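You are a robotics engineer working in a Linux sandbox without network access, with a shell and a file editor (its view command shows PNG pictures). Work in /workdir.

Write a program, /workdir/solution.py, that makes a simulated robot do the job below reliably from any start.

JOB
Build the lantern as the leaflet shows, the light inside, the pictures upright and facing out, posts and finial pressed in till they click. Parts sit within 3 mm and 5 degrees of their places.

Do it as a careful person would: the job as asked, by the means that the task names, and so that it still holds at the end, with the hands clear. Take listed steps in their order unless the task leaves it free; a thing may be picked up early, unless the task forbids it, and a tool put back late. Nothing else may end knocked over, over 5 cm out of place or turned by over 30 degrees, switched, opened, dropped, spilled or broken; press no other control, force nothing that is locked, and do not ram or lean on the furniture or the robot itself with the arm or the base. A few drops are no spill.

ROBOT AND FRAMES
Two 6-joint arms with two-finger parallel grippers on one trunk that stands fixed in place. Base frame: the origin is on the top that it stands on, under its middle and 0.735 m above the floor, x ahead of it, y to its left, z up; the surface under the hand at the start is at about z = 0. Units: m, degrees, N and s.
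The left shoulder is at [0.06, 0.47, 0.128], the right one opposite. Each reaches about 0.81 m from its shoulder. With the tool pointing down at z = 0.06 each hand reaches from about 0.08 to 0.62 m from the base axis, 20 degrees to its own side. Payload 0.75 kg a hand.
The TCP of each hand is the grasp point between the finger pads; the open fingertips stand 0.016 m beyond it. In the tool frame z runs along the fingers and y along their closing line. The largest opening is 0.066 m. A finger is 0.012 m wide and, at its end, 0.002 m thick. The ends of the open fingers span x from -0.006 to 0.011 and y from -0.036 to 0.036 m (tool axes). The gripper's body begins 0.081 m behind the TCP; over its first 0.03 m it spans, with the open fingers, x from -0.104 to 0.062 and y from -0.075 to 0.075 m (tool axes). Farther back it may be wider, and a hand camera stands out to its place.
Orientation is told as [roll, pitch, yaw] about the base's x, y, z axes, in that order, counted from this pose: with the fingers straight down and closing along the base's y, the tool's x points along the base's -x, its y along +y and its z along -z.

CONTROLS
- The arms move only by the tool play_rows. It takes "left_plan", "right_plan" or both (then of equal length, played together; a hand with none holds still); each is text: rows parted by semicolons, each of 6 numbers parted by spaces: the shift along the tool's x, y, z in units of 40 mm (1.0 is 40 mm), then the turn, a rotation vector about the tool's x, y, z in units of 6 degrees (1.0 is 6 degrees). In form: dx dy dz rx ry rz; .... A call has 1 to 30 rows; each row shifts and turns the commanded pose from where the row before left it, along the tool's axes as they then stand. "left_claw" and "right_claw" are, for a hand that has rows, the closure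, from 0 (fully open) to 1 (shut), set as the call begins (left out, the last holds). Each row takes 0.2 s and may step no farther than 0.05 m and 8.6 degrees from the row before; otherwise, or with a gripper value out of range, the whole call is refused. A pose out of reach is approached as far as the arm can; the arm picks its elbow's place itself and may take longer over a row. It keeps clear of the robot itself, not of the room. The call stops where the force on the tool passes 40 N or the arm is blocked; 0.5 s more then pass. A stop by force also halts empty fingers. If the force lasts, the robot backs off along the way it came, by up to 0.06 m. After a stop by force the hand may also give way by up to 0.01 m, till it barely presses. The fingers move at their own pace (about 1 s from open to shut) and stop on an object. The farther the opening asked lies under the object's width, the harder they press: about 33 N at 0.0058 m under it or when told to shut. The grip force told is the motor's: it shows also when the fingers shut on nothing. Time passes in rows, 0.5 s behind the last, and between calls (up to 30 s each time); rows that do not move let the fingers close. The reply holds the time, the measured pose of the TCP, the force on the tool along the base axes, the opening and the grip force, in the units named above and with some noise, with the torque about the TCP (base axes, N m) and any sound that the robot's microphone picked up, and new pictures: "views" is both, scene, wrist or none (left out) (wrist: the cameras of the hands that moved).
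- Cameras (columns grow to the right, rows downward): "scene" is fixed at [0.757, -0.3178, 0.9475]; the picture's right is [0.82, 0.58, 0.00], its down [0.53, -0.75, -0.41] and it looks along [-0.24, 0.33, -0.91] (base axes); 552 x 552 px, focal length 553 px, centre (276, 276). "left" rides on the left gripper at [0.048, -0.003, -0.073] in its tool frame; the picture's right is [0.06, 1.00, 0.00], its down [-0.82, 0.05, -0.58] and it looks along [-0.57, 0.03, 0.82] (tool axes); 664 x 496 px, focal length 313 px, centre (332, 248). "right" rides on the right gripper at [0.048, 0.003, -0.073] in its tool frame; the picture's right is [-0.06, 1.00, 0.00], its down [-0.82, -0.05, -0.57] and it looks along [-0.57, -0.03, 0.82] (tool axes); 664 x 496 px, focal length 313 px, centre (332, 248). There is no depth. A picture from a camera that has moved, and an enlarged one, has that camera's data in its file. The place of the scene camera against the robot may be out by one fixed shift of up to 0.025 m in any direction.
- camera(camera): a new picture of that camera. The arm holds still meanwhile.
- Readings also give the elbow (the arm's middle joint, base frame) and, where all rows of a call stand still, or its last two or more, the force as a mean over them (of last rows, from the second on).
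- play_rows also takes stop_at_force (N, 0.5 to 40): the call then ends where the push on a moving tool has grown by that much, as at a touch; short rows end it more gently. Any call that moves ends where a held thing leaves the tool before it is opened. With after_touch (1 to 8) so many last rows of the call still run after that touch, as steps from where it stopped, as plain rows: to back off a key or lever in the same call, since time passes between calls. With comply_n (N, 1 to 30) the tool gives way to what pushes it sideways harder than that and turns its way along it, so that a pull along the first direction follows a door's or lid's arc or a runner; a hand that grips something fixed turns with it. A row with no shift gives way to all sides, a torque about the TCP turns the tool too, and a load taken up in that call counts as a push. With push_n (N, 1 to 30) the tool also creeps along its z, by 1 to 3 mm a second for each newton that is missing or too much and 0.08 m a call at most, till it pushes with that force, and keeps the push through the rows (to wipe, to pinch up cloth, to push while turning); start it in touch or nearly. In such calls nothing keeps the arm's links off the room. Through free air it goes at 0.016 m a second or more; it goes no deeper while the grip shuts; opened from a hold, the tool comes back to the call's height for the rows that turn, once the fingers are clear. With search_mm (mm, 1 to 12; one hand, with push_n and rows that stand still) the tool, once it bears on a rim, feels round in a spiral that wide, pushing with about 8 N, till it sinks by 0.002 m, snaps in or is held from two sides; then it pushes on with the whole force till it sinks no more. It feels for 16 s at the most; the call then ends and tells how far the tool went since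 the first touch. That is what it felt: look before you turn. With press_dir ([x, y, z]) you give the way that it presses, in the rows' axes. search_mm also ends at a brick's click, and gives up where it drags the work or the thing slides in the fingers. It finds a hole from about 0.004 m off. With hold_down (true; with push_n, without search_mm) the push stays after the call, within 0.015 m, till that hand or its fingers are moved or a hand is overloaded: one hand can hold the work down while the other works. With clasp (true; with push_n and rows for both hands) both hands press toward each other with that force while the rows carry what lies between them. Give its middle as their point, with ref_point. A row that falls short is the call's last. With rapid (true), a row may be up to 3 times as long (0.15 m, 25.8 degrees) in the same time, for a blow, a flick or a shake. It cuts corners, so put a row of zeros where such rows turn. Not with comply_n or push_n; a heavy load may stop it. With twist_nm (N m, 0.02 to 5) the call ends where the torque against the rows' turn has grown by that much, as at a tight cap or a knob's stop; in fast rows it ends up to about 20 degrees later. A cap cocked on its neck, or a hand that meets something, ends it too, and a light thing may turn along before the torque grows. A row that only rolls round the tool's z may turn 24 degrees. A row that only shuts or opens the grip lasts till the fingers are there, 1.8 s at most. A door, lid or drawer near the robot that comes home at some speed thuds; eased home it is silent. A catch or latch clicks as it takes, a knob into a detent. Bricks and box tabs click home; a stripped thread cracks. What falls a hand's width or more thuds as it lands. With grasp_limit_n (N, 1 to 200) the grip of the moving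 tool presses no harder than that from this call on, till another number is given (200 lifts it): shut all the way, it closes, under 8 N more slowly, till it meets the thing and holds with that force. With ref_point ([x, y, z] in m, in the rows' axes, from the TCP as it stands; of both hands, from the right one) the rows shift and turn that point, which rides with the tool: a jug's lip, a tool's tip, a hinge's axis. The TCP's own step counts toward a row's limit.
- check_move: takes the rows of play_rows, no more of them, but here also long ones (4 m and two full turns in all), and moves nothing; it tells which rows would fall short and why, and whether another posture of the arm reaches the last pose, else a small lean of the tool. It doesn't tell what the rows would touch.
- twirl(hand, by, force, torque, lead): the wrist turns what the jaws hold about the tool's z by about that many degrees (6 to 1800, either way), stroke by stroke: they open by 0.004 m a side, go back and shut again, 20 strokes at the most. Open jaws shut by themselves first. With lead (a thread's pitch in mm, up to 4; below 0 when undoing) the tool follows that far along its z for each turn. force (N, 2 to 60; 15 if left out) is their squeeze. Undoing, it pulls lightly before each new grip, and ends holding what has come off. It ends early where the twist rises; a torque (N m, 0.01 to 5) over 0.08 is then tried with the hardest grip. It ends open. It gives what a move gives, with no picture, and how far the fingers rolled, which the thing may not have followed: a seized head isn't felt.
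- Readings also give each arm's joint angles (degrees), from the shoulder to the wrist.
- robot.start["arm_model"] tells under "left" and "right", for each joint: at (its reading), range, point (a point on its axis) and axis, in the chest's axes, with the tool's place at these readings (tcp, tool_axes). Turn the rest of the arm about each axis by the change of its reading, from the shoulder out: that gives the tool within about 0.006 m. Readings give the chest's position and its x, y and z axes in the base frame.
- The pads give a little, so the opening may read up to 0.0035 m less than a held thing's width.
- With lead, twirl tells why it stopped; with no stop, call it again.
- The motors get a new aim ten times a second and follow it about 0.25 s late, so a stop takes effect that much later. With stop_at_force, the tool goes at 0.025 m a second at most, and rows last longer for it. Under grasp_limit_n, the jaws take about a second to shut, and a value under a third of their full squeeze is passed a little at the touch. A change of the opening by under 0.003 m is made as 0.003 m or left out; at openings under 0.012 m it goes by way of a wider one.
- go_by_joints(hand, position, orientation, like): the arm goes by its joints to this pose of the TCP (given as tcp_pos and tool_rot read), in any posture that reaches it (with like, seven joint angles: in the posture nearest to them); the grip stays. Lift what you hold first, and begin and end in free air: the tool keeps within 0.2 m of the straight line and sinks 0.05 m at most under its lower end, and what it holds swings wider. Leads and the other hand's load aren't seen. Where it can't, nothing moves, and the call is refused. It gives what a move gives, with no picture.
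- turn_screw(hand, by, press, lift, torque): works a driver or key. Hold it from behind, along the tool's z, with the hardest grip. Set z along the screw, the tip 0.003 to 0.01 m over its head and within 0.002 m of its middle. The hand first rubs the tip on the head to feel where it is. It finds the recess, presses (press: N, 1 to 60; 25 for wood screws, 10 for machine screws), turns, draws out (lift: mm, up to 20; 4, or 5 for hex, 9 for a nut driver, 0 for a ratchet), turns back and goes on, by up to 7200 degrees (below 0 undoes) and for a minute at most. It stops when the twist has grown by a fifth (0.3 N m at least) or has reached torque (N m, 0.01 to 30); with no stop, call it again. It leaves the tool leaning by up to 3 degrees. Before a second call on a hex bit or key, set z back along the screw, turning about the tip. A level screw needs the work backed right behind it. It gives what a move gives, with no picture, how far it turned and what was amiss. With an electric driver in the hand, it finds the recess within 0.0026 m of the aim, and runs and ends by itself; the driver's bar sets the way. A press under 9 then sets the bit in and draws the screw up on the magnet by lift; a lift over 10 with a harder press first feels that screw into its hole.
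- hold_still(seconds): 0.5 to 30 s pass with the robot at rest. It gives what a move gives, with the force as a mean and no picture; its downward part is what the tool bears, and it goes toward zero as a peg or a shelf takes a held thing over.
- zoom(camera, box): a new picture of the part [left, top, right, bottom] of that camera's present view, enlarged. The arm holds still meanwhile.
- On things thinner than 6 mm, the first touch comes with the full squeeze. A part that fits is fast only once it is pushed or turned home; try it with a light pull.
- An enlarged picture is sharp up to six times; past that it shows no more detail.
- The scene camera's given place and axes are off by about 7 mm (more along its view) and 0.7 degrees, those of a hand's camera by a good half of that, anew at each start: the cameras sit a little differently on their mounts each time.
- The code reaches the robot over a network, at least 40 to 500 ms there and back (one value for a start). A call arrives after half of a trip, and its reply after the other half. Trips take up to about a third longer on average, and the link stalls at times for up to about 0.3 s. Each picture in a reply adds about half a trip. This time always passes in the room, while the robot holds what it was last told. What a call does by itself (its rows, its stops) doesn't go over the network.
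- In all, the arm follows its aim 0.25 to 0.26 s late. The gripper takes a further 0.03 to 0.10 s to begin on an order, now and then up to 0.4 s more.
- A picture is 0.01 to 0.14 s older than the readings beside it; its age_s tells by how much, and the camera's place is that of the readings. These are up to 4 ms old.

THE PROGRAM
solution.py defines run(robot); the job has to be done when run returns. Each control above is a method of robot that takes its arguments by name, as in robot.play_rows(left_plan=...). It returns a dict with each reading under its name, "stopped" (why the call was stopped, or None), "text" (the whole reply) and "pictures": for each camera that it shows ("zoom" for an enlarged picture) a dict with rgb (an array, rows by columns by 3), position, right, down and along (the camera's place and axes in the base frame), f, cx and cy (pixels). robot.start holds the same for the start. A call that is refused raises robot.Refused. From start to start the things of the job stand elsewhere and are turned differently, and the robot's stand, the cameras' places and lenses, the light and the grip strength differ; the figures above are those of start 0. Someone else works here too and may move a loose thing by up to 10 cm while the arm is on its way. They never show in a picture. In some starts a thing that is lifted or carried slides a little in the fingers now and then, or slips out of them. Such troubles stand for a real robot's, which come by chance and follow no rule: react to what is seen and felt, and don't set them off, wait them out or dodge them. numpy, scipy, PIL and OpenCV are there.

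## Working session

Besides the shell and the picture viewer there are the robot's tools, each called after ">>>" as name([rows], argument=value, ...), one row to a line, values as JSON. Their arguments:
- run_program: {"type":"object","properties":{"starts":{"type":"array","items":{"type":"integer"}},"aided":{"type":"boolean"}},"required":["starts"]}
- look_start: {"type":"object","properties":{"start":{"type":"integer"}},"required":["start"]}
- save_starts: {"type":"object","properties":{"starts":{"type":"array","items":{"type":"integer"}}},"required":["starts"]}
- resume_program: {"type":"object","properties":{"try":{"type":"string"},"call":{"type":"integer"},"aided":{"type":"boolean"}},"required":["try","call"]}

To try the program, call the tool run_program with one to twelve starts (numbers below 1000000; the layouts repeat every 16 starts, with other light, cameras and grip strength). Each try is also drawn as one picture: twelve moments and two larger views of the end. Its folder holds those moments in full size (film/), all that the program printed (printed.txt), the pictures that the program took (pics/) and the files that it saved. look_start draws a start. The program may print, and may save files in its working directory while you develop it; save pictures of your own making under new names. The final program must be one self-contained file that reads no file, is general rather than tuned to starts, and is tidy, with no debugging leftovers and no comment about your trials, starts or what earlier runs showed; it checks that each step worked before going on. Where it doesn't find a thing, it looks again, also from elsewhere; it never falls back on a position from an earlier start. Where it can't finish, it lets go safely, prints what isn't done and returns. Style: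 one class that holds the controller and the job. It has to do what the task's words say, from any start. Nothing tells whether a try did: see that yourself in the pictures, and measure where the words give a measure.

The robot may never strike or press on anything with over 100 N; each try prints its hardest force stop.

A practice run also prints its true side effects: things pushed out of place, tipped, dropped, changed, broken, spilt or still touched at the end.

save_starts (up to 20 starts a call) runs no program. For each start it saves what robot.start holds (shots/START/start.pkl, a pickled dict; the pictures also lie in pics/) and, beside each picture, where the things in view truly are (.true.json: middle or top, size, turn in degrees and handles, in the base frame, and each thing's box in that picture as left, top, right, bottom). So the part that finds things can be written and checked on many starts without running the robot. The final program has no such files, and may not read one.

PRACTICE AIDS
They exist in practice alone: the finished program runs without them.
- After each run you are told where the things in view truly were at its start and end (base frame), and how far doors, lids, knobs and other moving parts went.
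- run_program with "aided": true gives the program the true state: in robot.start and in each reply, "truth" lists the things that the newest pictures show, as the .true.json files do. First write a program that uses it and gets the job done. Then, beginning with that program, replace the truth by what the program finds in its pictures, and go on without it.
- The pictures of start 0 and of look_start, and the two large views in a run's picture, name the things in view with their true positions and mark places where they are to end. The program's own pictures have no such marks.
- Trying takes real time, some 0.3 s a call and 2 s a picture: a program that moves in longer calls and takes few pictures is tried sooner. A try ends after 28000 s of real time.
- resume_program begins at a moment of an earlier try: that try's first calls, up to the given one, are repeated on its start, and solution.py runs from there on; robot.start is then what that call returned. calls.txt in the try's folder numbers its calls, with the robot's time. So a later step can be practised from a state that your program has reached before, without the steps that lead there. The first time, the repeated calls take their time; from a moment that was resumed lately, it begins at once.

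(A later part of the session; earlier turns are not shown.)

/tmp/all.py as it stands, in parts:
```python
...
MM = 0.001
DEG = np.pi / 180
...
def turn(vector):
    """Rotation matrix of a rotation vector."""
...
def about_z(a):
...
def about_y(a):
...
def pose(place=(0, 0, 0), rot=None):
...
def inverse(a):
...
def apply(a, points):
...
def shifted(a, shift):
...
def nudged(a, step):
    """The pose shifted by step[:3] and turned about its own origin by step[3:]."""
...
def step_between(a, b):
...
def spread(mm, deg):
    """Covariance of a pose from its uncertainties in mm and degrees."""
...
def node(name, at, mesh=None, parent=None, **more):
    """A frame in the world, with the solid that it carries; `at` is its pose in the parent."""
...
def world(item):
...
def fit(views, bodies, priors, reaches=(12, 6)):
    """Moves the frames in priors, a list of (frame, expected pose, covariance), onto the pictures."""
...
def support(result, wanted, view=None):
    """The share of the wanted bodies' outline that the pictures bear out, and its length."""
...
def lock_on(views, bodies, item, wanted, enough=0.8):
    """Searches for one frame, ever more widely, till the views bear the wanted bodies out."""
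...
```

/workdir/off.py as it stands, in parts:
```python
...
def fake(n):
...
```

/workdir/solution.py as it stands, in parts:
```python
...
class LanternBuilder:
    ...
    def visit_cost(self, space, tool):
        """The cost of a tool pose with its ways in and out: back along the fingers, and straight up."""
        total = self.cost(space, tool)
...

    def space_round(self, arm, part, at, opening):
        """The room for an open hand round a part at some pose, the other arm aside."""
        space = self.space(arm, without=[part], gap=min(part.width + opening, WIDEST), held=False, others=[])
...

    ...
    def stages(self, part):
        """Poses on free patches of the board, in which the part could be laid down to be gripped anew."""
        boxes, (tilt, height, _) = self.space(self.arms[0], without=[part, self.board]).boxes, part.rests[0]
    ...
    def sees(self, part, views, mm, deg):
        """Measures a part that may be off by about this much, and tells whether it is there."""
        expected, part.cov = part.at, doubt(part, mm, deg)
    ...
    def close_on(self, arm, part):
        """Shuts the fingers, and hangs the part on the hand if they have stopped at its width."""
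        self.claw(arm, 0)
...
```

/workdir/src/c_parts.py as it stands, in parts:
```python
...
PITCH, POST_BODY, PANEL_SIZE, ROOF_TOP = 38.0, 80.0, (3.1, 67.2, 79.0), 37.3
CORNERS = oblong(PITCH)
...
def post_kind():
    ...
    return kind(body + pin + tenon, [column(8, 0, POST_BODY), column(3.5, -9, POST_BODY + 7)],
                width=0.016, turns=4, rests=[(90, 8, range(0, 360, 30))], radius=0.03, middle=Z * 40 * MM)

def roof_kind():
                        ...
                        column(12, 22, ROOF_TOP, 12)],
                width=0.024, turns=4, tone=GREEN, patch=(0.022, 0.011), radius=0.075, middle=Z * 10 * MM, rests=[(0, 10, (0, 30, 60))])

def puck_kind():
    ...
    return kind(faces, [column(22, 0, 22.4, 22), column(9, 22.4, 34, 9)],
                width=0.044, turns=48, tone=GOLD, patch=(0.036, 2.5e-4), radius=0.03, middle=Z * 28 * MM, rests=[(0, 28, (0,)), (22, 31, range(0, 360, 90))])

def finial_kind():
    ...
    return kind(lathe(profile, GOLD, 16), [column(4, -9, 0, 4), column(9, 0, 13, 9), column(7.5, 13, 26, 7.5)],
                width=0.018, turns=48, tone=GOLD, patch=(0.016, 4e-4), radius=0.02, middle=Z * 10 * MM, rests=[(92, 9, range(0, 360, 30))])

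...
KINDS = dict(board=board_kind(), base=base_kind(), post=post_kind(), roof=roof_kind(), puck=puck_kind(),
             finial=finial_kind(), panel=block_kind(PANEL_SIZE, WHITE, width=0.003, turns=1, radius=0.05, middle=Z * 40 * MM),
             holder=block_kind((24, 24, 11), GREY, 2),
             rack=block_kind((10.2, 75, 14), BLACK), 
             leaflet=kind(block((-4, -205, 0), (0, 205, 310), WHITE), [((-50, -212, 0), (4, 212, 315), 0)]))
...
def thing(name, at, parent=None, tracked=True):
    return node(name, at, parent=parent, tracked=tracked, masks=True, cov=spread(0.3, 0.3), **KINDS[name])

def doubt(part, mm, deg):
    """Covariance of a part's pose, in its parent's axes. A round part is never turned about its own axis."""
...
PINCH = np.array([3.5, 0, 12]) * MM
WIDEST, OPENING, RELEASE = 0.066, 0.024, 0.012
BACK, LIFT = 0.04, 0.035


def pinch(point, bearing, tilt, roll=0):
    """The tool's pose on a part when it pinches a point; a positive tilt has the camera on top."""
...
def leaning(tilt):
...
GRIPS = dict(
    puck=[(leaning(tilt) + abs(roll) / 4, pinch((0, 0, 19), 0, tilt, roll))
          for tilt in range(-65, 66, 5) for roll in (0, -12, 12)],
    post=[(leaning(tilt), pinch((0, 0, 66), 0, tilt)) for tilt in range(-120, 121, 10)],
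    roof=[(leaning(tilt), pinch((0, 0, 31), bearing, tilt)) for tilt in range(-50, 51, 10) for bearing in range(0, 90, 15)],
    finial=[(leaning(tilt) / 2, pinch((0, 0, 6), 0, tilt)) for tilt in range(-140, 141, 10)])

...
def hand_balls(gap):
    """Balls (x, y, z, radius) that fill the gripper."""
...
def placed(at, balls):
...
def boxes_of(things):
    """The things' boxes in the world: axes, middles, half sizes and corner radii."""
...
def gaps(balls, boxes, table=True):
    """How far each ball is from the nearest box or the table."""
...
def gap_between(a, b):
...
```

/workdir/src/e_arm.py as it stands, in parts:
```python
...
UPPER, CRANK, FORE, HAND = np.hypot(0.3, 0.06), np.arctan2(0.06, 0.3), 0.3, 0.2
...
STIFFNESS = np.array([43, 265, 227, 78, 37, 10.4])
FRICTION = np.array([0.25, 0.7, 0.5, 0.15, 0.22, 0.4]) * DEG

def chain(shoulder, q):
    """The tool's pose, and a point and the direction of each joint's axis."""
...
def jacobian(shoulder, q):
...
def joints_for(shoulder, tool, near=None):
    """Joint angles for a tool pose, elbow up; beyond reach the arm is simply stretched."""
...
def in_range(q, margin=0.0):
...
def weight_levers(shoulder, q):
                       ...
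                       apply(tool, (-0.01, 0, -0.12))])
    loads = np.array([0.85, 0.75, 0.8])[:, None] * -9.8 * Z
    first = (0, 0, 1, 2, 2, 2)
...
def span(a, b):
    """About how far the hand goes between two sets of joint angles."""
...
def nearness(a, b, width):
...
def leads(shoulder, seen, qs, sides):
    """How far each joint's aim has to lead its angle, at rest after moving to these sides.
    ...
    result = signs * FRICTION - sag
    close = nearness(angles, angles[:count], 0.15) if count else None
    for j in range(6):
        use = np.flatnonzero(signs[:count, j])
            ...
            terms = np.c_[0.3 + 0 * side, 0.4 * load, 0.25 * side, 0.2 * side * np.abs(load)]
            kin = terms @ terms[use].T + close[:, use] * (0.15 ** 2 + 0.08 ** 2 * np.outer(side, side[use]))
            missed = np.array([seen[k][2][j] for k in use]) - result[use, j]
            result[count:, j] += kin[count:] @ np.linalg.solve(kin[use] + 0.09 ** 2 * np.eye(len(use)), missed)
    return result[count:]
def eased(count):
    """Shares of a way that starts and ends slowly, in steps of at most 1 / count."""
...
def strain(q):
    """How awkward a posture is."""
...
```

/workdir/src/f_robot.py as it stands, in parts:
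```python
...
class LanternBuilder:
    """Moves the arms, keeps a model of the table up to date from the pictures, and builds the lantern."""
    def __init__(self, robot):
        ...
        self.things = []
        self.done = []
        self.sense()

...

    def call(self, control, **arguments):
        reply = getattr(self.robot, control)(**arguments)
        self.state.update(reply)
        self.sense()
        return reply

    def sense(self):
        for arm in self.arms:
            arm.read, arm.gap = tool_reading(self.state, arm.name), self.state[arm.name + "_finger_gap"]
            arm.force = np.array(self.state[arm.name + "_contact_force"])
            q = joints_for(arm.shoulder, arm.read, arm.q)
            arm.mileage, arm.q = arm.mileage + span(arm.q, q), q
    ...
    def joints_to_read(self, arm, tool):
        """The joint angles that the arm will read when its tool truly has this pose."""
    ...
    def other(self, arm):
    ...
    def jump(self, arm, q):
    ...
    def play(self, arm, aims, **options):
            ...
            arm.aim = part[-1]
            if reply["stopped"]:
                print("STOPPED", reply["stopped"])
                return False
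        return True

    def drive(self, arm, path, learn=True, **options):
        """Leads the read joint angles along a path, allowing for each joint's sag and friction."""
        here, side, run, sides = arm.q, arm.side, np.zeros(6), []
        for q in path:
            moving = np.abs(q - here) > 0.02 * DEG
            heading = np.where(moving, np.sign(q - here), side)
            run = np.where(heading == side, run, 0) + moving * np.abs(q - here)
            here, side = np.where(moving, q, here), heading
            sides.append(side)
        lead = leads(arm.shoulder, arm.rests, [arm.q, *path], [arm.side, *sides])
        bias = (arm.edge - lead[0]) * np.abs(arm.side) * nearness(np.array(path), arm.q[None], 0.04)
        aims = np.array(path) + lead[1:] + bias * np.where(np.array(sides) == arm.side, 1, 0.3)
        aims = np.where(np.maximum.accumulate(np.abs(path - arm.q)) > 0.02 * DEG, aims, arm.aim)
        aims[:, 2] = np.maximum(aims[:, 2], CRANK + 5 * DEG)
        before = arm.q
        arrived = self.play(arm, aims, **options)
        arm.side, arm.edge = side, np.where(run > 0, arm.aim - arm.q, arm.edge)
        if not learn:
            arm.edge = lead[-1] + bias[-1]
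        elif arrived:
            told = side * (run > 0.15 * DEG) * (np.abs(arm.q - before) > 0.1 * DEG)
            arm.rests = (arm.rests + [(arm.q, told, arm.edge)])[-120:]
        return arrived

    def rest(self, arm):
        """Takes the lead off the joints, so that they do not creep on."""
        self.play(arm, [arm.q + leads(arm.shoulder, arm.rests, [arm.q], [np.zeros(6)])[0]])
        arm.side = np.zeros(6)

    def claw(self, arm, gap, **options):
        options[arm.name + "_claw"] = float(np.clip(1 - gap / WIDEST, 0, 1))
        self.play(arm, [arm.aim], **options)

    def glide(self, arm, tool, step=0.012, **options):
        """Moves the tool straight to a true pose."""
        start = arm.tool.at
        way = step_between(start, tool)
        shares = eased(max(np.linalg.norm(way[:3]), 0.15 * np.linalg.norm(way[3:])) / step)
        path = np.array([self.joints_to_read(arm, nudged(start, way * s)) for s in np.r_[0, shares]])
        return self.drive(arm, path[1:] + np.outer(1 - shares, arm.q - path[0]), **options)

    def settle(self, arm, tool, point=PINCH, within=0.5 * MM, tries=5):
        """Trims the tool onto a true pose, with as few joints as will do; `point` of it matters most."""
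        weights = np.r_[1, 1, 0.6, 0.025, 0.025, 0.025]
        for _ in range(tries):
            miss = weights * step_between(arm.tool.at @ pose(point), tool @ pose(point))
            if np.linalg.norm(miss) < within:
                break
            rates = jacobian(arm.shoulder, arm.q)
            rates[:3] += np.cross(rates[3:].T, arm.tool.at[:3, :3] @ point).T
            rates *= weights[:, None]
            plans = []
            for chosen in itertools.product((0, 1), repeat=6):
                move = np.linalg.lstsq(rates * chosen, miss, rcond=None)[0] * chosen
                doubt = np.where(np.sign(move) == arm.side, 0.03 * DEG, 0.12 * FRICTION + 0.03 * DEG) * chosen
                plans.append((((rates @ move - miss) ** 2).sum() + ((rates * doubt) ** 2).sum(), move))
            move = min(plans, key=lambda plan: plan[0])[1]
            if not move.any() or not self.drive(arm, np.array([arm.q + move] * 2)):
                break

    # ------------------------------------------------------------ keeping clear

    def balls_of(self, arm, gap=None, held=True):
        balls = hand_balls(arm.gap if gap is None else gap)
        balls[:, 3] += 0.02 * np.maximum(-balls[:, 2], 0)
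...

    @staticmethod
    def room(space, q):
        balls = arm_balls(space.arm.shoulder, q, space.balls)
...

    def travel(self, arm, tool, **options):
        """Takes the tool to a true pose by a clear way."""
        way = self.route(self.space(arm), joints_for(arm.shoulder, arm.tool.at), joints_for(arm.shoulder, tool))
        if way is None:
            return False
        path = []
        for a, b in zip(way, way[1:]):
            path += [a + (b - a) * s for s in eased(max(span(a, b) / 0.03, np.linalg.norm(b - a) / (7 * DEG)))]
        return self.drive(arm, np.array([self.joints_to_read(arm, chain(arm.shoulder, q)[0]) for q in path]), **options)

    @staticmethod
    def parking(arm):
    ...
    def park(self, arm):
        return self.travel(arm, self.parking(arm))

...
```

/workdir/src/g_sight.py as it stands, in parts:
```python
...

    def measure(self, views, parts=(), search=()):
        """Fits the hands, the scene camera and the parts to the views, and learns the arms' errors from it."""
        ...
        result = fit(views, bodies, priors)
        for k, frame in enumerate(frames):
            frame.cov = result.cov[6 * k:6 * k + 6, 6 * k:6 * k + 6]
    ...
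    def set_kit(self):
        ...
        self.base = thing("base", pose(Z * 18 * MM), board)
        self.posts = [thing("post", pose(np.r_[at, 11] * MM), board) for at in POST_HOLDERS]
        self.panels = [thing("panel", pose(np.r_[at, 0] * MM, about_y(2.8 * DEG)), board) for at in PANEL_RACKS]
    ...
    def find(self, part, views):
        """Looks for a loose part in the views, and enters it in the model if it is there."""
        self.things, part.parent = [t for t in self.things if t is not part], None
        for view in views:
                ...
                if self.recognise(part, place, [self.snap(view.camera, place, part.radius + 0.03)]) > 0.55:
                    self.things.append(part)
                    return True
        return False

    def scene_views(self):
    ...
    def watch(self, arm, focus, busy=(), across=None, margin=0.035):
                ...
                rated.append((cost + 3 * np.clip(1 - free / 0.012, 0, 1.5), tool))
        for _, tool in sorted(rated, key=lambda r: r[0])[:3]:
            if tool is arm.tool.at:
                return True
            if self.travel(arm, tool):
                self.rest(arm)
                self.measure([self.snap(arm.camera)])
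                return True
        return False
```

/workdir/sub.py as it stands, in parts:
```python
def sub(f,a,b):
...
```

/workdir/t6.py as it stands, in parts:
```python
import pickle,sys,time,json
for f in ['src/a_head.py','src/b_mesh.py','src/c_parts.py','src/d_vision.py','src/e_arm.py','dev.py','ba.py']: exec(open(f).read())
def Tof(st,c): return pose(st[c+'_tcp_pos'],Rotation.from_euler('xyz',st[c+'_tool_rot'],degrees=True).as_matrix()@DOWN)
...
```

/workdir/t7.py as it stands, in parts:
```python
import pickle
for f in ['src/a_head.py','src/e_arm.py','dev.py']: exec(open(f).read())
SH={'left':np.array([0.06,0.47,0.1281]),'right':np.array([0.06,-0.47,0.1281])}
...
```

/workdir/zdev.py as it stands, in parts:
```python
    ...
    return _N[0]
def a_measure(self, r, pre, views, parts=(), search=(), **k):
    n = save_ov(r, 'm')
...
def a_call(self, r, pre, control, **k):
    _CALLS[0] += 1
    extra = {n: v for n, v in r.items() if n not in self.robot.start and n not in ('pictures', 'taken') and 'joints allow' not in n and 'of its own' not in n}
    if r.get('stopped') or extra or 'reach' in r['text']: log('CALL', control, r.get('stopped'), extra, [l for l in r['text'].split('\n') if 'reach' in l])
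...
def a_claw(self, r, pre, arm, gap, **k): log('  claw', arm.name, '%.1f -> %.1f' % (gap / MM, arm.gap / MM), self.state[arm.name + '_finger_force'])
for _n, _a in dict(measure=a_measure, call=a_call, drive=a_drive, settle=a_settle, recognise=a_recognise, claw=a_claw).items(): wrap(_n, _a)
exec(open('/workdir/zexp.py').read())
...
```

```bash
cd /workdir
python3 - <<'E'
from sub import *
# ---- arm model
sub('src/e_arm.py',"np.array([0.85, 0.75, 0.8])[:, None]","np.array([0.72, 0.62, 0.52])[:, None]")
sub('src/e_arm.py',"FRICTION = np.array([0.25, 0.7, 0.5, 0.15, 0.22, 0.4]) * DEG","FRICTION = np.array([0.25, 0.7, 0.45, 0.15, 0.17, 0.28]) * DEG\nRUN_UP = np.array([0.45, 0.4, 0.6, 1.0, 1.0, 1.0]) * DEG")
sub('src/e_arm.py',"    close = nearness(angles, angles[:count], 0.15) if count else None\n","    close, closest = (nearness(angles, angles[:count], width) for width in (0.15, 0.015))\n")
sub('src/e_arm.py',"""            kin = terms @ terms[use].T + close[:, use] * (0.15 ** 2 + 0.08 ** 2 * np.outer(side, side[use]))
""","""            alike = np.outer(side, side[use])
            kin = (terms @ terms[use].T + close[:, use] * (0.12 ** 2 + 0.08 ** 2 * alike)
                   + closest[:, use] * 0.08 ** 2 * (1 + alike))
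""")
sub('src/e_arm.py',"0.09 ** 2 * np.eye(len(use))","0.1 ** 2 * np.eye(len(use))")
# ---- motion
between('src/f_robot.py',"    def call(self, control","    def sense(self)",'''    def call(self, control, **arguments):
        try:
            reply = getattr(self.robot, control)(**arguments)
        except self.robot.Refused as refusal:
            raise RuntimeError(f"{control} was refused: {refusal}") from None
        self.clicks += "snap" in str(reply.get("heard"))
        self.state.update(reply)
        self.sense()
        return reply

''')
sub('src/f_robot.py',"        self.done = []\n","        self.clicks = 0\n")
between('src/f_robot.py',"            if reply[\"stopped\"]:","    def rest(self, arm)",'''            if reply["stopped"]:
                self.jump(arm, self.idle_aim(arm))
                raise RuntimeError(f"the {arm.name} arm was stopped: {reply['stopped']}")

    def drive(self, arm, path, free=True, **options):
        """Leads the read joint angles along a path, allowing for each joint's sag and friction.

        Where the hand ends in free air, the leads that the joints needed are noted for next time.
        """
        here, side, run, sides = arm.q, arm.side, np.zeros(6), []
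        for q in path:
            moving = np.abs(q - here) > np.where(np.sign(q - here) == side, 0.02, 0.07) * DEG
            heading = np.where(moving, np.sign(q - here), side)
            run = np.where(heading == side, run, 0) + moving * np.abs(q - here)
            here, side = np.where(moving, q, here), heading
            sides.append(side)
        lead = leads(arm.shoulder, arm.rests, [arm.q, *path], [arm.side, *sides])
        gone = np.cumsum(np.abs(np.diff([arm.q, *path], axis=0)), axis=0)
        unturned = np.cumprod(np.array(sides) * arm.side > 0, axis=0)
        aims = path + lead[1:] + (arm.edge - lead[0]) * unturned * np.exp(-gone / (2 * DEG))
        aims[:, 2] = np.maximum(aims[:, 2], CRANK + 5 * DEG)
        self.play(arm, aims, **options)
        arm.side, arm.edge = side, arm.aim - (arm.q if free else path[-1])
        if free:
            arm.rests = (arm.rests + [(arm.q, side * (run > 0.3 * DEG), arm.edge)])[-120:]

    @staticmethod
    def idle_aim(arm):
        return arm.q + leads(arm.shoulder, arm.rests, [arm.q], [np.zeros(6)])[0]

''')
between('src/f_robot.py',"    def rest(self, arm)","    # ------------------------------------------------------------ keeping clear",'''    def rest(self, arm):
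        """Takes the lead off the joints, so that they do not creep on."""
        self.play(arm, [self.idle_aim(arm)])
        arm.side = np.zeros(6)

    @staticmethod
    def opening(arm, gap):
        return {arm.name + "_claw": float(np.clip(1 - gap / WIDEST, 0, 1))}

    def claw(self, arm, gap):
        self.play(arm, [arm.aim], **self.opening(arm, gap))

    def line(self, arm, start, end, step):
        """Joint angles along a straight way between two true tool poses."""
        way = step_between(start, end)
        shares = eased(max(np.linalg.norm(way[:3]), 0.15 * np.linalg.norm(way[3:])) / step)
        return np.array([self.joints_to_read(arm, nudged(start, way * share)) for share in shares])

    def glide(self, arm, tool, step=0.012, free=True):
        """Moves the tool straight to a true pose."""
        self.drive(arm, self.line(arm, arm.tool.at, tool, step), free)

    def land(self, arm, tool, onward=()):
        """Comes down to a true pose with every joint sliding, which ends the same way each time.

        From there the tool goes on through the onward poses, where it may touch something.
        """
        goal = self.joints_to_read(arm, tool)
        run = goal - self.joints_to_read(arm, shifted(tool, Z * 0.014))
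        run = np.where(run < -0.05 * DEG, -1, 1) * np.maximum(np.abs(run), RUN_UP)
        path = [(arm.q + goal - run) / 2, goal - run, goal - run, *(goal - np.outer(1 - eased(4), run))]
        self.drive(arm, np.array(path + [self.joints_to_read(arm, at) for at in onward]), free=not onward)

    def press(self, arm, forces):
        """Pushes straight down at the fingertips with one force after the other, till something clicks."""
        rates, clicks = jacobian(arm.shoulder, arm.q), self.clicks
        torques = -(rates[:3] + np.cross(rates[3:].T, arm.read[:3, :3] @ PINCH).T)[2]
        start = arm.q + leads(arm.shoulder, arm.rests, [arm.q], [np.clip(torques / 0.1, -1, 1)])[0]
        for force in forces:
            aim = start + force * torques / STIFFNESS
            self.play(arm, [(arm.aim + aim) / 2, aim, aim])
            if self.clicks > clicks:
                break
        self.play(arm, [(arm.aim + self.idle_aim(arm)) / 2, self.idle_aim(arm)])
        arm.side = np.zeros(6)

''')
between('src/f_robot.py',"    def travel(self, arm, tool","    @staticmethod\n    def parking",'''    def travel(self, arm, tool, **options):
        """Takes the tool to a true pose by a clear way."""
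        way = self.route(self.space(arm), joints_for(arm.shoulder, arm.tool.at), joints_for(arm.shoulder, tool))
        if way is None:
            raise RuntimeError(f"the {arm.name} arm has no clear way")
        path = []
        for a, b in zip(way, way[1:]):
            path += [a + (b - a) * s for s in eased(max(span(a, b) / 0.03, np.linalg.norm(b - a) / (7 * DEG)))]
        self.drive(arm, np.array([self.joints_to_read(arm, chain(arm.shoulder, q)[0]) for q in path]), **options)

''')
sub('src/f_robot.py',"        return self.travel(arm, self.parking(arm))","        self.travel(arm, self.parking(arm))")
# ---- sight
between('src/g_sight.py',"    def measure(self, views","        for k, frame in enumerate(frames):",'''    def measure(self, views, parts=()):
        """Fits the hands, the cameras, the loose base and some parts to the views, and learns the arms' errors."""
        bodies = self.bodies()
        frames = [arm.tool for arm in self.arms] + [self.scene, self.base, *parts]
        self.scene.cov = self.scene.cov + spread(0.1, 0.02)
        self.base.cov = self.base.cov + spread((0.3, 0.3, 0.01), (0.01, 0.01, 0.3))
        priors = [(frame, frame.at, frame.cov + spread(0.02, 0.01)) for frame in frames]
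        for arm in self.arms:
            own = [view for view in views if view.camera is arm.camera]
            if own and np.trace(arm.tool.cov[:3, :3]) > (1.2 * MM) ** 2:
                lock_on(own, bodies, arm.tool, [t for t in self.things if t is not arm.held])
        if np.trace(self.base.cov[:3, :3]) > (1.5 * MM) ** 2:
            lock_on(views, bodies, self.base, [self.base])
        for part in parts:
            lock_on(views, bodies, part, [part], 0.7)
        result = fit(views, bodies, priors)
''')
sub('src/g_sight.py',"""        for _, tool in sorted(rated, key=lambda r: r[0])[:3]:
            if tool is arm.tool.at:
                return True
            if self.travel(arm, tool):
                self.rest(arm)
                self.measure([self.snap(arm.camera)])
                return True
        return False
""","""        tool = min(rated, key=lambda r: r[0])[1] if rated else self.parking(arm)
        if tool is not arm.tool.at:
            self.travel(arm, tool)
            self.rest(arm)
            self.measure([self.snap(arm.camera)])
""")
sub('src/g_sight.py',"""        self.posts = [thing(""","""        self.base.cov = spread((0.5, 0.5, 0.02), (0.02, 0.02, 0.5))
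        self.posts = [thing(""")
# ---- parts
sub('src/c_parts.py',"width=0.016, turns=4,","entry=0.009, width=0.016, turns=4,")
sub('src/c_parts.py',"width=0.024, turns=4,","entry=0.007, width=0.024, turns=4,")
sub('src/c_parts.py',"width=0.044, turns=48,","entry=0.01, width=0.044, turns=48,")
sub('src/c_parts.py',"width=0.018, turns=48,","entry=0.009, width=0.018, turns=48,")
sub('src/c_parts.py',"width=0.003, turns=1,","entry=0.08, width=0.003, turns=1,")
sub('src/c_parts.py',"""    finial=[(leaning(tilt) / 2, pinch((0, 0, 6), 0, tilt)) for tilt in range(-140, 141, 10)])""","""    finial=[(leaning(tilt) / 2, pinch((0, 0, 6), 0, tilt)) for tilt in range(-140, 141, 10)],
    panel=[((slant / 70) ** 2 + abs(y) / 60 + 0.3 * (side * (square + slant) < 0), pinch((0, y, z), 90 * side, side * (square + slant)))
           for y, z, square in ((0, 69, 0), (20, 69, 15), (-20, 69, -15), (24, 42, 90), (-24, 42, -90), (0, 10, 180))
           for slant in range(-75, 76, 15) for side in (1, -1)])""")
E
cat > src/h_hand.py <<'E'

    # ------------------------------------------------------------ choosing how to hold a part

    def visit_cost(self, space, tool, rise):
        """The cost of a tool pose with its ways in and out: back along the fingers, and straight up."""
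        total = self.cost(space, tool)
        for near, weight in ((shifted(tool, Z * rise), 0.7), (tool @ pose(-Z * BACK / 2), 0.2), (tool @ pose(-Z * BACK), 0.2)):
            if total < np.inf:
                total += weight * self.cost(space, near)
        return total

    def space_round(self, arm, part, at, opening):
        """The room for an open hand round a part at some pose, the other arm aside."""
        space = self.space(arm, without=[part], gap=min(part.width + opening, WIDEST), held=False, others=[])
        space.boxes = [np.concatenate(pair) for pair in zip(space.boxes, boxes_of([node("", at, boxes=part.boxes)]))]
        return space

    def holds(self, part, at, opening, grips=None, rise=LIFT):
        """The ways to hold a part at a pose, best first; `grips` are (arm, cost so far, tool pose on the part)."""
        spaces = {arm.name: self.space_round(arm, part, at, opening) for arm in self.arms}
        alike = [at @ pose(rot=about_z(2 * np.pi * k / part.turns)) for k in range(part.turns)]
        found = []
        for arm, so_far, grip in [(arm, *grip) for arm in self.arms for grip in GRIPS[part.name]] if grips is None else grips:
            cost, turned = min(((self.visit_cost(spaces[arm.name], p @ grip, rise), p) for p in alike), key=lambda pair: pair[0])
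            if cost < np.inf:
                found.append(SimpleNamespace(cost=cost + so_far, arm=arm, grip=grip, at=turned, then=None))
        return sorted(found, key=lambda hold: hold.cost)

    def endings(self, part, seat, grips=None):
        """The ways to hold a part that bring it into a seat of the base."""
        short = SLIDE if part.name == "panel" else 0
        return self.holds(part, shifted(world(self.base) @ seat, Z * short), RELEASE, grips, part.entry + HOVER - short)

    def beginnings(self, part, onward=None):
        """The ways to hold a part where it is now, or those of them that are among the onward ones."""
        holder = self.holder(part)
        if holder:
            return [SimpleNamespace(cost=0, arm=holder, grip=inverse(part.at), at=world(part), then=None)]
        return self.holds(part, world(part), OPENING, onward and [(h.arm, h.cost, h.grip) for h in onward])

    def holder(self, part):
        return next((arm for arm in self.arms if arm.held is part), None)

    def stages(self, part):
        """Poses on free patches of the board, in which the part could be laid down to be gripped anew."""
        boxes, (tilt, height, _) = self.space(self.arms[0], without=[part, self.board]).boxes, part.rests[0]
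        spots = apply(self.board.at, [(x, y, height * MM) for x in np.arange(-0.11, 0.12, 0.03) for y in np.arange(-0.26, 0.27, 0.03)])
        room = gaps(np.c_[spots, np.zeros(len(spots))], boxes, table=False)
        rating = np.minimum(room - part.radius, 0.035) * 10 - np.min([np.linalg.norm(spots - arm.shoulder, axis=1) for arm in self.arms], axis=0)
        chosen = []
        for spot in spots[np.argsort(-rating)][room[np.argsort(-rating)] > part.radius + 0.012]:
            if all(np.linalg.norm(spot - other) > 0.08 for other in chosen):
                chosen.append(spot)
        return [pose(spot, about_z(yaw * DEG) @ about_y(tilt * DEG)) @ pose(-part.middle)
                for spot in chosen[:8] for yaw in range(0, 360 if tilt else 1, 30)]

    def by_stage(self, part, firsts, endings):
        """Holds that lay the part down where a better one can be had; `then` is that pose."""
        ways = []
        for stage in self.stages(part) if firsts and endings else []:
            laid = self.holds(part, stage, RELEASE, [(h.arm, h.cost, h.grip) for h in firsts[:6]])
            onward = self.holds(part, stage, OPENING, [(h.arm, h.cost, h.grip) for h in endings[:10]]) if laid else []
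            if onward:
                first = next(h for h in firsts if h.grip is laid[0].grip and h.arm is laid[0].arm)
                ways.append(SimpleNamespace(**{**vars(first), "cost": laid[0].cost + onward[0].cost + DETOUR, "then": laid[0].at}))
        return ways

    def by_hand(self, part, firsts, onward):
        """Holds from which the other hand can take the part over in an onward hold; `then` is that hold."""
        balls, ways = hand_balls(part.width + OPENING), []
        taken = [(hold, placed(hold.grip, balls)) for hold in onward]
        for first in firsts:
            giver, best = placed(first.grip, balls), None
            for hold, taker in taken:
                if best and best[0] <= hold.cost:
                    break
                if hold.arm is not first.arm and first.grip[:3, 2] @ hold.grip[:3, 2] < 0.6:
                    apart = gap_between(giver, taker)
                    cost = hold.cost + 2 * np.clip(1 - (apart - 0.014) / 0.012, 0, 1) ** 2
                    if apart > 0.014 and not (best and best[0] <= cost):
                        best = cost, hold
            if best:
                ways.append(SimpleNamespace(**{**vars(first), "cost": first.cost + best[0] + DETOUR, "then": best[1]}))
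        return sorted(ways, key=lambda hold: hold.cost)

    def plan(self, part, seat):
        """The first hold of the best way to bring a part into a seat, or None."""
        endings, holder = self.endings(part, seat), self.holder(part)
        if holder:
            ways = self.endings(part, seat, [(holder, 0, inverse(part.at))])
        else:
            ways = self.beginnings(part, endings) if endings else []
        if not ways or ways[0].cost > (PLAIN + 2 * DETOUR if holder else PLAIN):
            firsts = self.beginnings(part)
            if part.name == "panel":
                anyhow = [SimpleNamespace(cost=dislike, arm=arm, grip=grip) for arm in self.arms for dislike, grip in GRIPS["panel"][::3]]
                ways += self.by_hand(part, firsts, endings) + self.by_hand(part, firsts, self.by_hand(part, anyhow, endings))
            else:
                ways += self.by_stage(part, firsts, endings)
        return min(ways, key=lambda hold: hold.cost, default=None)

    def meeting(self, giver, taker, grip):
        """A pose in the air at which one hand can take a part, in this grip, from the other."""
        part, tries = giver.held, []
        grips = (giver, inverse(part.at)), (taker, grip)
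        places = self.dice.uniform((0.36, -0.1, 0.18), (0.52, 0.1, 0.32), (6000, 3))
        for place, rot in zip(places, Rotation.random(len(places), random_state=0).as_matrix()):
            at = pose(place, rot) @ pose(-part.middle)
            qs = [joints_for(arm.shoulder, at @ on_part) for arm, on_part in grips]
            if all(in_range(q, 6 * DEG) for q in qs):
                rising = sum((1 + (at @ on_part)[2, 2]) ** 2 for _, on_part in grips)
                tries.append((sum(strain(q) + 0.5 * span(arm.q, q) for q, (arm, _) in zip(qs, grips)) + rising, at))
        for _, at in sorted(tries, key=lambda t: t[0])[:200]:
            poses = [(arm, at @ on_part @ pose(-Z * back)) for arm, on_part in grips for back in (0, BACK)]
            links = [self.filled(arm, tool)[-10:] for arm, tool in poses[::2]]
            if gap_between(*links) > 0.03 and all(self.cost(self.space(arm, others=[]), tool, 0.03, 0.04) < 3 for arm, tool in poses):
                return at
        raise RuntimeError("the hands cannot meet")

    # ------------------------------------------------------------ taking and letting go

    def hang(self, part, parent):
        part.at, part.parent = inverse(world(parent)) @ world(part), parent

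    def sees(self, part, views, mm, deg):
        """Measures a part that may be off by about this much, and tells whether it is there."""
        expected, part.cov = part.at, doubt(part, mm, deg)
        share, length = support(self.measure(views, [part]), [part])
        if share < 0.55 or length < 10:
            part.at = expected
            return False
        return True

    def close_ups(self, part, cameras, point=None):
        """Views of a part: whole ones from a hand that is at it, enlarged ones from farther off."""
        focus, views = apply(world(part), part.middle if point is None else point), []
        for camera in cameras:
            near = np.linalg.norm(world(camera)[:3, 3] - focus) < 0.16
            views.append(self.snap(camera) if near else self.snap(camera, focus, part.radius + 0.04))
        return views

    def all_cameras(self):
        return [arm.camera for arm in self.arms] + [self.scene]

    def reach_for(self, arm, part, grip):
        """Brings the open fingers round a part, by sight."""
        tool, giver = world(part) @ grip, self.holder(part)
        if not giver:
            self.make_way(arm, [tool, tool @ pose(-Z * BACK), shifted(tool, Z * LIFT)])
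        self.travel(arm, tool @ pose(-Z * BACK), **self.opening(arm, part.width + OPENING))
        for back, cameras, mm, deg in ((0.014, self.all_cameras() if giver else [arm.camera, self.scene], 2, 3), (0, [arm.camera], 0.7, 1)):
            seen = self.sees(part, self.close_ups(part, cameras), mm, deg)
            if not seen or (not giver and np.linalg.norm((world(part) @ grip - tool)[:3, 3]) > 0.008):
                part.lost = not seen
                raise RuntimeError(f"the {part.name} is not where it was")
            self.glide(arm, world(part) @ grip @ pose(-Z * back))
        for _ in range(2):
            if np.linalg.norm((world(part) @ grip - arm.tool.at)[:3, 3]) > 1.3 * MM:
                self.glide(arm, world(part) @ grip)

    def close_on(self, arm, part, grip):
        """Shuts the fingers, and hangs the part on the hand if they have stopped at its width."""
        self.rest(arm)
        self.claw(arm, 0)
        if not self.gripped(arm, part):
            self.claw(arm, part.width + OPENING)
            raise RuntimeError(f"the fingers missed the {part.name}")
        self.hang(part, arm.tool)
        part.at = shifted(part.at, -Y * apply(part.at @ grip, PINCH)[1])
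        arm.held = part

    @staticmethod
    def gripped(arm, part):
        return part.width - 5 * MM < arm.gap < part.width + 3 * MM

    def check_hold(self, arm, cameras, point=None):
        """Measures how a part lies in the hand; it may have slid, or slipped out."""
        part = arm.held
        views = self.close_ups(part, cameras, point)
        if not self.gripped(arm, part) or not any(self.sees(part, views, (mm, 0.4, mm), (1, 2 * mm, mm)) for mm in (1, 5)):
            self.hang(part, self.board)
            arm.held, part.lost = None, True
            raise RuntimeError(f"the {part.name} has left the hand")

    def take(self, arm, part, grip):
        self.reach_for(arm, part, grip)
        self.close_on(arm, part, grip)
        self.glide(arm, shifted(arm.tool.at, Z * LIFT), step=0.008)
        self.check_hold(arm, [arm.camera, self.scene])

    def let_go(self, arm, parent=None):
        part, arm.held = arm.held, None
        if parent:
            self.hang(part, parent)
        self.rest(arm)
        self.claw(arm, part.width + RELEASE)
        self.glide(arm, arm.tool.at @ pose(-Z * BACK))

    def hand_over(self, giver, taker, grip):
        part = giver.held
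        tool = self.meeting(giver, taker, grip) @ inverse(part.at)
        self.make_way(giver, [tool])
        self.travel(giver, tool)
        self.rest(giver)
        self.check_hold(giver, [giver.camera, self.scene])
        self.reach_for(taker, part, grip)
        self.close_on(taker, part, grip)
        self.let_go(giver)
        self.check_hold(taker, self.all_cameras())

    def lay_down(self, arm, at):
        part = arm.held
        tool = at @ inverse(part.at)
        self.make_way(arm, [tool, tool @ pose(-Z * BACK), shifted(tool, Z * LIFT)])
        self.travel(arm, shifted(tool, Z * LIFT))
        for height, step in ((0.01, 0.012), (0, 0.004)):
            self.check_hold(arm, [arm.camera, self.scene])
            self.glide(arm, shifted(at, Z * height) @ inverse(part.at), step, free=height > 0)
        self.let_go(arm, self.board)

    def fetch(self, part, seat):
        """Gets the part into a hand that can bring it to the seat; returns that hand and the seat as turned for it."""
        for _ in range(6):
            hold, holder = self.plan(part, seat), self.holder(part)
            if hold is None:
                raise RuntimeError(f"no grip brings the {part.name} to its place")
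            if not holder:
                self.take(hold.arm, part, inverse(world(part)) @ hold.at @ hold.grip)
            elif hold.then is None:
                return holder, pose(seat[:3, 3], world(self.base)[:3, :3].T @ hold.at[:3, :3])
            elif part.name == "panel":
                self.hand_over(holder, hold.then.arm, hold.then.grip)
            else:
                self.lay_down(holder, hold.then)
        raise RuntimeError(f"the {part.name} does not lie well in the hand")

    # ------------------------------------------------------------ setting a part in its seat

    def tool_for(self, arm, at):
        """The tool pose that has the held part at a pose on the base."""
        return world(self.base) @ at @ inverse(arm.held.at)

    def off_seat(self, part, seat):
        """How far a part is from a pose on the base: shift and turn, in that pose's axes."""
        return step_between(np.eye(4), inverse(world(self.base) @ seat) @ world(part))

    def carry(self, arm, seat):
        """Carries the held part over its seat, with the other hand watching."""
        part = arm.held
        over, entering = (self.tool_for(arm, shifted(seat, Z * height)) for height in (part.entry + HOVER, part.entry))
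        focus = apply(world(self.base), seat[:3, 3] + Z * part.entry)
        self.watch(self.other(arm), focus, [over, entering, entering @ pose(-Z * BACK)])
        self.travel(arm, over)
        self.check_hold(arm, self.all_cameras(), np.zeros(3))

    def enter(self, arm, poses):
        """Rehearses the descent to the first of these poses on the base, then makes it and goes on through the rest."""
        part = arm.held
        for rehearsal in range(5):
            self.land(arm, self.tool_for(arm, poses[0]))
            self.check_hold(arm, self.all_cameras(), np.zeros(3))
            off = self.off_seat(part, poses[0])
            log('   MISS', p6(off))
            if np.linalg.norm(off * (1, 1, 0.3, 0.02, 0.02, 0.02)) < (0.5 + 0.4 * rehearsal) * MM:
                break
        self.base.cov = self.base.cov + spread((2, 2, 0), (0, 0, 2))
        self.land(arm, self.tool_for(arm, poses[0]), [self.tool_for(arm, at) for at in poses[1:]])

    def set_in(self, arm, seat):
        """Lowers the held part into its seat, and presses a post or the finial till it clicks."""
        part, clicks = arm.held, self.clicks
        self.enter(arm, [shifted(seat, Z * height) for height in np.arange(part.entry + 0.004, -0.002, -0.002)])
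        self.press(arm, [2])
        self.check_hold(arm, self.all_cameras(), np.zeros(3))
        off = self.off_seat(part, seat)
        log('   IN', p6(off))
        if off[2] > part.entry / 2 or np.linalg.norm(off[:2]) > 3 * MM:
            self.glide(arm, shifted(arm.tool.at, Z * HOVER))
            raise RuntimeError(f"the {part.name} caught on the rim")
        if part.name in CLICKING:
            if self.clicks == clicks:
                self.press(arm, range(12, 37, 4))
            part.clicked = self.clicks > clicks
        self.let_go(arm, self.base)

    def slide_in(self, arm, seat):
        """Sets one corner of a panel into a groove, leans on that post till the other is in, and lets it down."""
        part = arm.held
        side = np.sign(apply(inverse(part.at), -Z * HAND)[1])
        corner, poses = Y * side * PANEL_SIZE[1] / 2 * MM, []
        for depth, inward, slant in PANEL_ENTRY:
            at = pose(corner + Z * (part.entry - depth * MM) - Y * side * inward * MM, turn(-X * side * slant * DEG))
            poses.append(seat @ at @ pose(-corner))
        self.enter(arm, poses)
        self.check_hold(arm, self.all_cameras(), np.zeros(3))
        off = self.off_seat(part, seat)
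        log('   IN', p6(off))
        if off[2] + abs(off[3]) * PANEL_SIZE[1] / 2 * MM > part.entry - 3 * MM or abs(off[0]) > 2 * MM:
            self.glide(arm, shifted(arm.tool.at, Z * (part.entry + HOVER - off[2])))
            raise RuntimeError("the panel caught on a post")
        for height in (0.055, SLIDE):
            self.glide(arm, self.tool_for(arm, shifted(seat, Z * height)), step=0.005, free=False)
        self.let_go(arm, self.base)

    def install(self, part, seat):
        """Brings a part into a seat of the base, and checks that it sits there."""
        arm, seat = self.fetch(part, seat)
        self.carry(arm, seat)
        (self.slide_in if part.name == "panel" else self.set_in)(arm, seat)
        self.base.cov = self.base.cov + spread((2, 2, 0), (0, 0, 2))
        part.at = seat
        seen = self.sees(part, self.close_ups(part, self.all_cameras()), (0.7, 0.7, 2), 1.5)
        off = self.off_seat(part, seat)
        log('   SEATED', seen, p6(off))
        if not seen or np.linalg.norm(off[:3]) > 2.5 * MM or np.linalg.norm(off[3:5]) > 4 * DEG:
            raise RuntimeError(f"the {part.name} does not sit in its place")
        if part.name in CLICKING and not part.clicked:
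            raise RuntimeError(f"the {part.name} has not clicked")
        part.at, part.seated = seat, True
E
cat > src/j_job.py <<'E'

    # ------------------------------------------------------------ the job

    def survey(self):
        for arm in self.arms:
            self.jump(arm, joints_for(arm.shoulder, shifted(arm.read, Z * 0.015)))
            self.drive(arm, arm.q + np.outer(eased(12), joints_for(arm.shoulder, self.parking(arm)) - arm.q))
            self.rest(arm)
            self.calibrate_camera(arm)
        if not self.find_kit():
            raise RuntimeError("the kit is not to be seen")
        views = self.scene_views()
        self.roof, self.puck, self.finial = (thing(name, np.eye(4)) for name in ("roof", "puck", "finial"))
        for part in (self.roof, self.puck, self.finial):
            self.find(part, views)
        self.find_hands()

    def next_pair(self, parts, seats):
        """The seat that is hardest to fill, and the part that suits it best."""
        def cost(part, seat):
            hold = self.plan(part, seat)
            return 99 if hold is None else hold.cost
        costs = np.array([[cost(part, seat) for part in parts] for seat in seats])
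        log('costs', costs.round(1).tolist())
        hardest = costs.min(axis=1).argmax()
        return parts[costs[hardest].argmin()], hardest

    def fill(self, parts, seats):
        """Installs parts of one kind, trying again after each setback."""
        parts, seats = list(parts), list(seats)
        while parts:
            part, number = self.next_pair(parts, seats) if len(parts) > 1 else (parts[0], 0)
            for _ in range(4):
                try:
                    if part.lost:
                        for arm in self.arms:
                            self.park(arm)
                        self.find(part, self.scene_views())
                    self.install(part, seats[number])
                    break
                except RuntimeError as setback:
                    print(f"Setback: {setback}.")
            else:
                raise RuntimeError(f"the {part.name} could not be put in")
            parts, _ = [p for p in parts if p is not part], seats.pop(number)

    def steps(self):
        return [([self.puck], [pose(-Z * 10 * MM)]),
                (self.posts, [pose(np.r_[corner, 0] * MM) for corner in CORNERS]),
                (self.panels, [pose(rot=about_z(k * np.pi / 2)) @ pose(X * PITCH * MM) for k in range(4)]),
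                ([self.roof], [pose(Z * POST_BODY * MM)]),
                ([self.finial], [pose(Z * (POST_BODY + ROOF_TOP) * MM)])]

    def build(self):
        self.survey()
        for parts, seats in self.steps():
            self.fill(parts, seats)
        for arm in self.arms:
            self.park(arm)


def run(robot):
    LanternBuilder(robot).build()
E
python3 - <<'E'
from sub import *
sub('src/c_parts.py',"BACK, LIFT = 0.04, 0.035\n","""BACK, LIFT, HOVER, SLIDE = 0.04, 0.035, 0.024, 0.03
PLAIN, DETOUR = 7, 2.5
CLICKING = ("post", "finial")
# Depth of a panel's leading corner in its groove (mm), its shift toward the other post (mm), and its slant (degrees).
PANEL_ENTRY = [(-4, 1.2, 5), (-2, 1.2, 5), (0, 1.2, 5), (1.5, 1, 5), (3, 0, 5), (4, -1, 5), (5.5, -1.8, 5),
               (7, -2.2, 5), (9, -2.2, 4), (11, -1.8, 3), (13, -1, 2)]
""")
sub('src/c_parts.py',"masks=True, cov=spread(0.3, 0.3), **KINDS[name])","masks=True, cov=spread(0.3, 0.3), lost=False, seated=False, **KINDS[name])")
sub('src/g_sight.py',"""                    self.things.append(part)
""","""                    self.things.append(part)
                    self.hang(part, self.board)
                    part.lost = False
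""")
sub('src/g_sight.py',"""self.things, part.parent = [t for t in self.things if t is not part], None""","""self.things, part.parent, part.lost = [t for t in self.things if t is not part], None, True""")
sub('zdev.py',"settle=a_settle, ","")
sub('zdev.py',"def a_measure(self, r, pre, views, parts=(), search=(), **k):","def a_measure(self, r, pre, views, parts=(), **k):")
sub('zdev.py',"and 'joints allow' not in n","and 'mean force' not in n and 'joints allow' not in n")
E
cat > t8.py <<'E'
exec(open('off.py').read())
def desc(h):
    if h is None: return 'NONE'
    if isinstance(h,np.ndarray): return 'stage%s'%(h[:2,3]*1000).round()
    g=h.grip; p=apply(g,PINCH)/MM
    s='%s%+d@%d,%d%s'%(h.arm.name[0],round(np.arctan2(-g[1,2],-g[2,2])/DEG) if abs(g[0,1])>.9 else round(np.arctan2(-g[0,2],-g[2,2])/DEG),round(p[1]),round(p[2]),'^' if g[2,0]>0 else 'v')
    return s+('>'+desc(h.then) if getattr(h,'then',None) is not None else '')
if __name__=='__main__':
  for n in map(int,sys.argv[1:]):
    self=fake(n); print(n,'y0',self.board.at[1,3])
    for parts,seats in self.steps():
        parts,seats=list(parts),list(seats)
        while parts:
            t=time.time(); part,k=self.next_pair(parts,seats) if len(parts)>1 else (parts[0],0)
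            h=self.plan(part,seats[k]); print('  ',part.name,(part.at[:2,3]*1000).round(),'->',(seats[k][:2,3]*1000).round(),desc(h),h and round(h.cost,1),'%.0fs'%(time.time()-t))
            part.parent,part.at=self.base,seats.pop(k); parts=[p for p in parts if p is not part]
E
python3 t8.py 0 5 & python3 t8.py 6 4 > v/o.txt; wait; cat v/o.txt
```

```text
0 y0 -0.07
   puck [580. -67.] -> [-0. -0.] r+30@0,19^ 1.8 3s
   post [   7. -125.] -> [38. 38.] r+40@0,66^ 1.3 4s
   post [  85. -125.] -> [ 38. -38.] r+20@0,66^ 0.7 3s
   post [   7. -195.] -> [-38.  38.] r+20@0,66^ 0.7 2s
   post [  85. -195.] -> [-38. -38.] r+10@0,66^ 0.6 0s
   panel [ 85. 230.] -> [-38.   0.] l+75@24,42v>r+15@0,69v 4.9 4s
   panel [  0. 128.] -> [ -0. -38.] r-45@0,69v 3.0 2s
   panel [  0. 230.] -> [38.  0.] l+60@20,69^ 2.4 1s
   panel [ 85. 128.] -> [ 0. 38.] l+60@0,69^ 2.2 0s
   roof [ 389. -360.] -> [0. 0.] r+30@0,31^ 1.2 1s
   finial [487. 242.] -> [0. 0.] NONE None 2s
5 y0 -0.12
   puck [ 333. -216.] -> [-0. -0.] r+0@0,19v 0.7 6s
   post [   7. -125.] -> [38. 38.] r+30@0,66^ 0.9 5s
   post [  85. -125.] -> [ 38. -38.] r+10@0,66^ 0.6 3s
   post [   7. -195.] -> [-38.  38.] r+10@0,66^ 0.6 2s
   post [  85. -195.] -> [-38. -38.] r+0@0,66v 0.6 0s
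   panel [ 85. 230.] -> [ 0. 38.] l+75@24,42v>r+15@0,69v 6.5 4s
   panel [  0. 230.] -> [-38.   0.] l+60@24,42^>r+0@0,69v 4.3 3s
   panel [  0. 128.] -> [38.  0.] r-30@-20,69^ 1.5 1s
   panel [ 85. 128.] -> [ -0. -38.] r-60@-20,69v 4.7 0s
   roof [ 380. -315.] -> [0. 0.] r+10@0,31^ 0.8 1s
   finial [329.  43.] -> [0. 0.] l+70@0,6^ 4.0 2s
6 y0 0.03
   puck [ 538. -259.] -> [-0. -0.] r+30@0,19^ 1.6 4s
   post [   7. -125.] -> [38. 38.] r+60@0,66^ 2.9 4s
   post [   7. -195.] -> [ 38. -38.] r+50@0,66^ 1.6 3s
   post [  85. -125.] -> [-38.  38.] r+40@0,66^ 1.4 1s
   post [  85. -195.] -> [-38. -38.] r+30@0,66^ 0.9 0s
   panel [  0. 230.] -> [ -0. -38.] l-45@0,69v 3.5 4s
   panel [  0. 128.] -> [-38.   0.] l+0@-20,69v>r+60@20,69^ 5.1 3s
   panel [ 85. 128.] -> [38.  0.] l+45@20,69^ 1.2 1s
   panel [ 85. 230.] -> [ 0. 38.] l+30@0,69^ 0.8 0s
   roof [373. -98.] -> [0. 0.] r+39@0,31^ 2.0 1s
   finial [609. 213.] -> [0. 0.] l+70@0,6^ 3.5 2s
4 y0 -0.02
   puck [595.   2.] -> [-0. -0.] r+40@0,19^ 3.6 3s
   post [   7. -125.] -> [38. 38.] r+50@0,66^ 1.8 4s
   post [  85. -125.] -> [ 38. -38.] r+30@0,66^ 1.0 3s
   post [   7. -195.] -> [-38.  38.] r+30@0,66^ 1.0 2s
   post [  85. -195.] -> [-38. -38.] r+20@0,66^ 0.7 0s
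   panel [  0. 128.] -> [ -0. -38.] l+30@20,69^>r-45@-20,69^ 4.0 4s
   panel [  0. 230.] -> [-38.   0.] l-30@0,69^ 3.9 2s
   panel [ 85. 230.] -> [38.  0.] l+60@20,69^ 1.4 1s
   panel [ 85. 128.] -> [ 0. 38.] l+45@20,69^ 1.2 0s
   roof [ 452. -312.] -> [0. 0.] r+29@0,31^ 1.5 1s
   finial [386. -68.] -> [0. 0.] r+110@0,6^>stage[ 445. -271.] 11.3 7s
```

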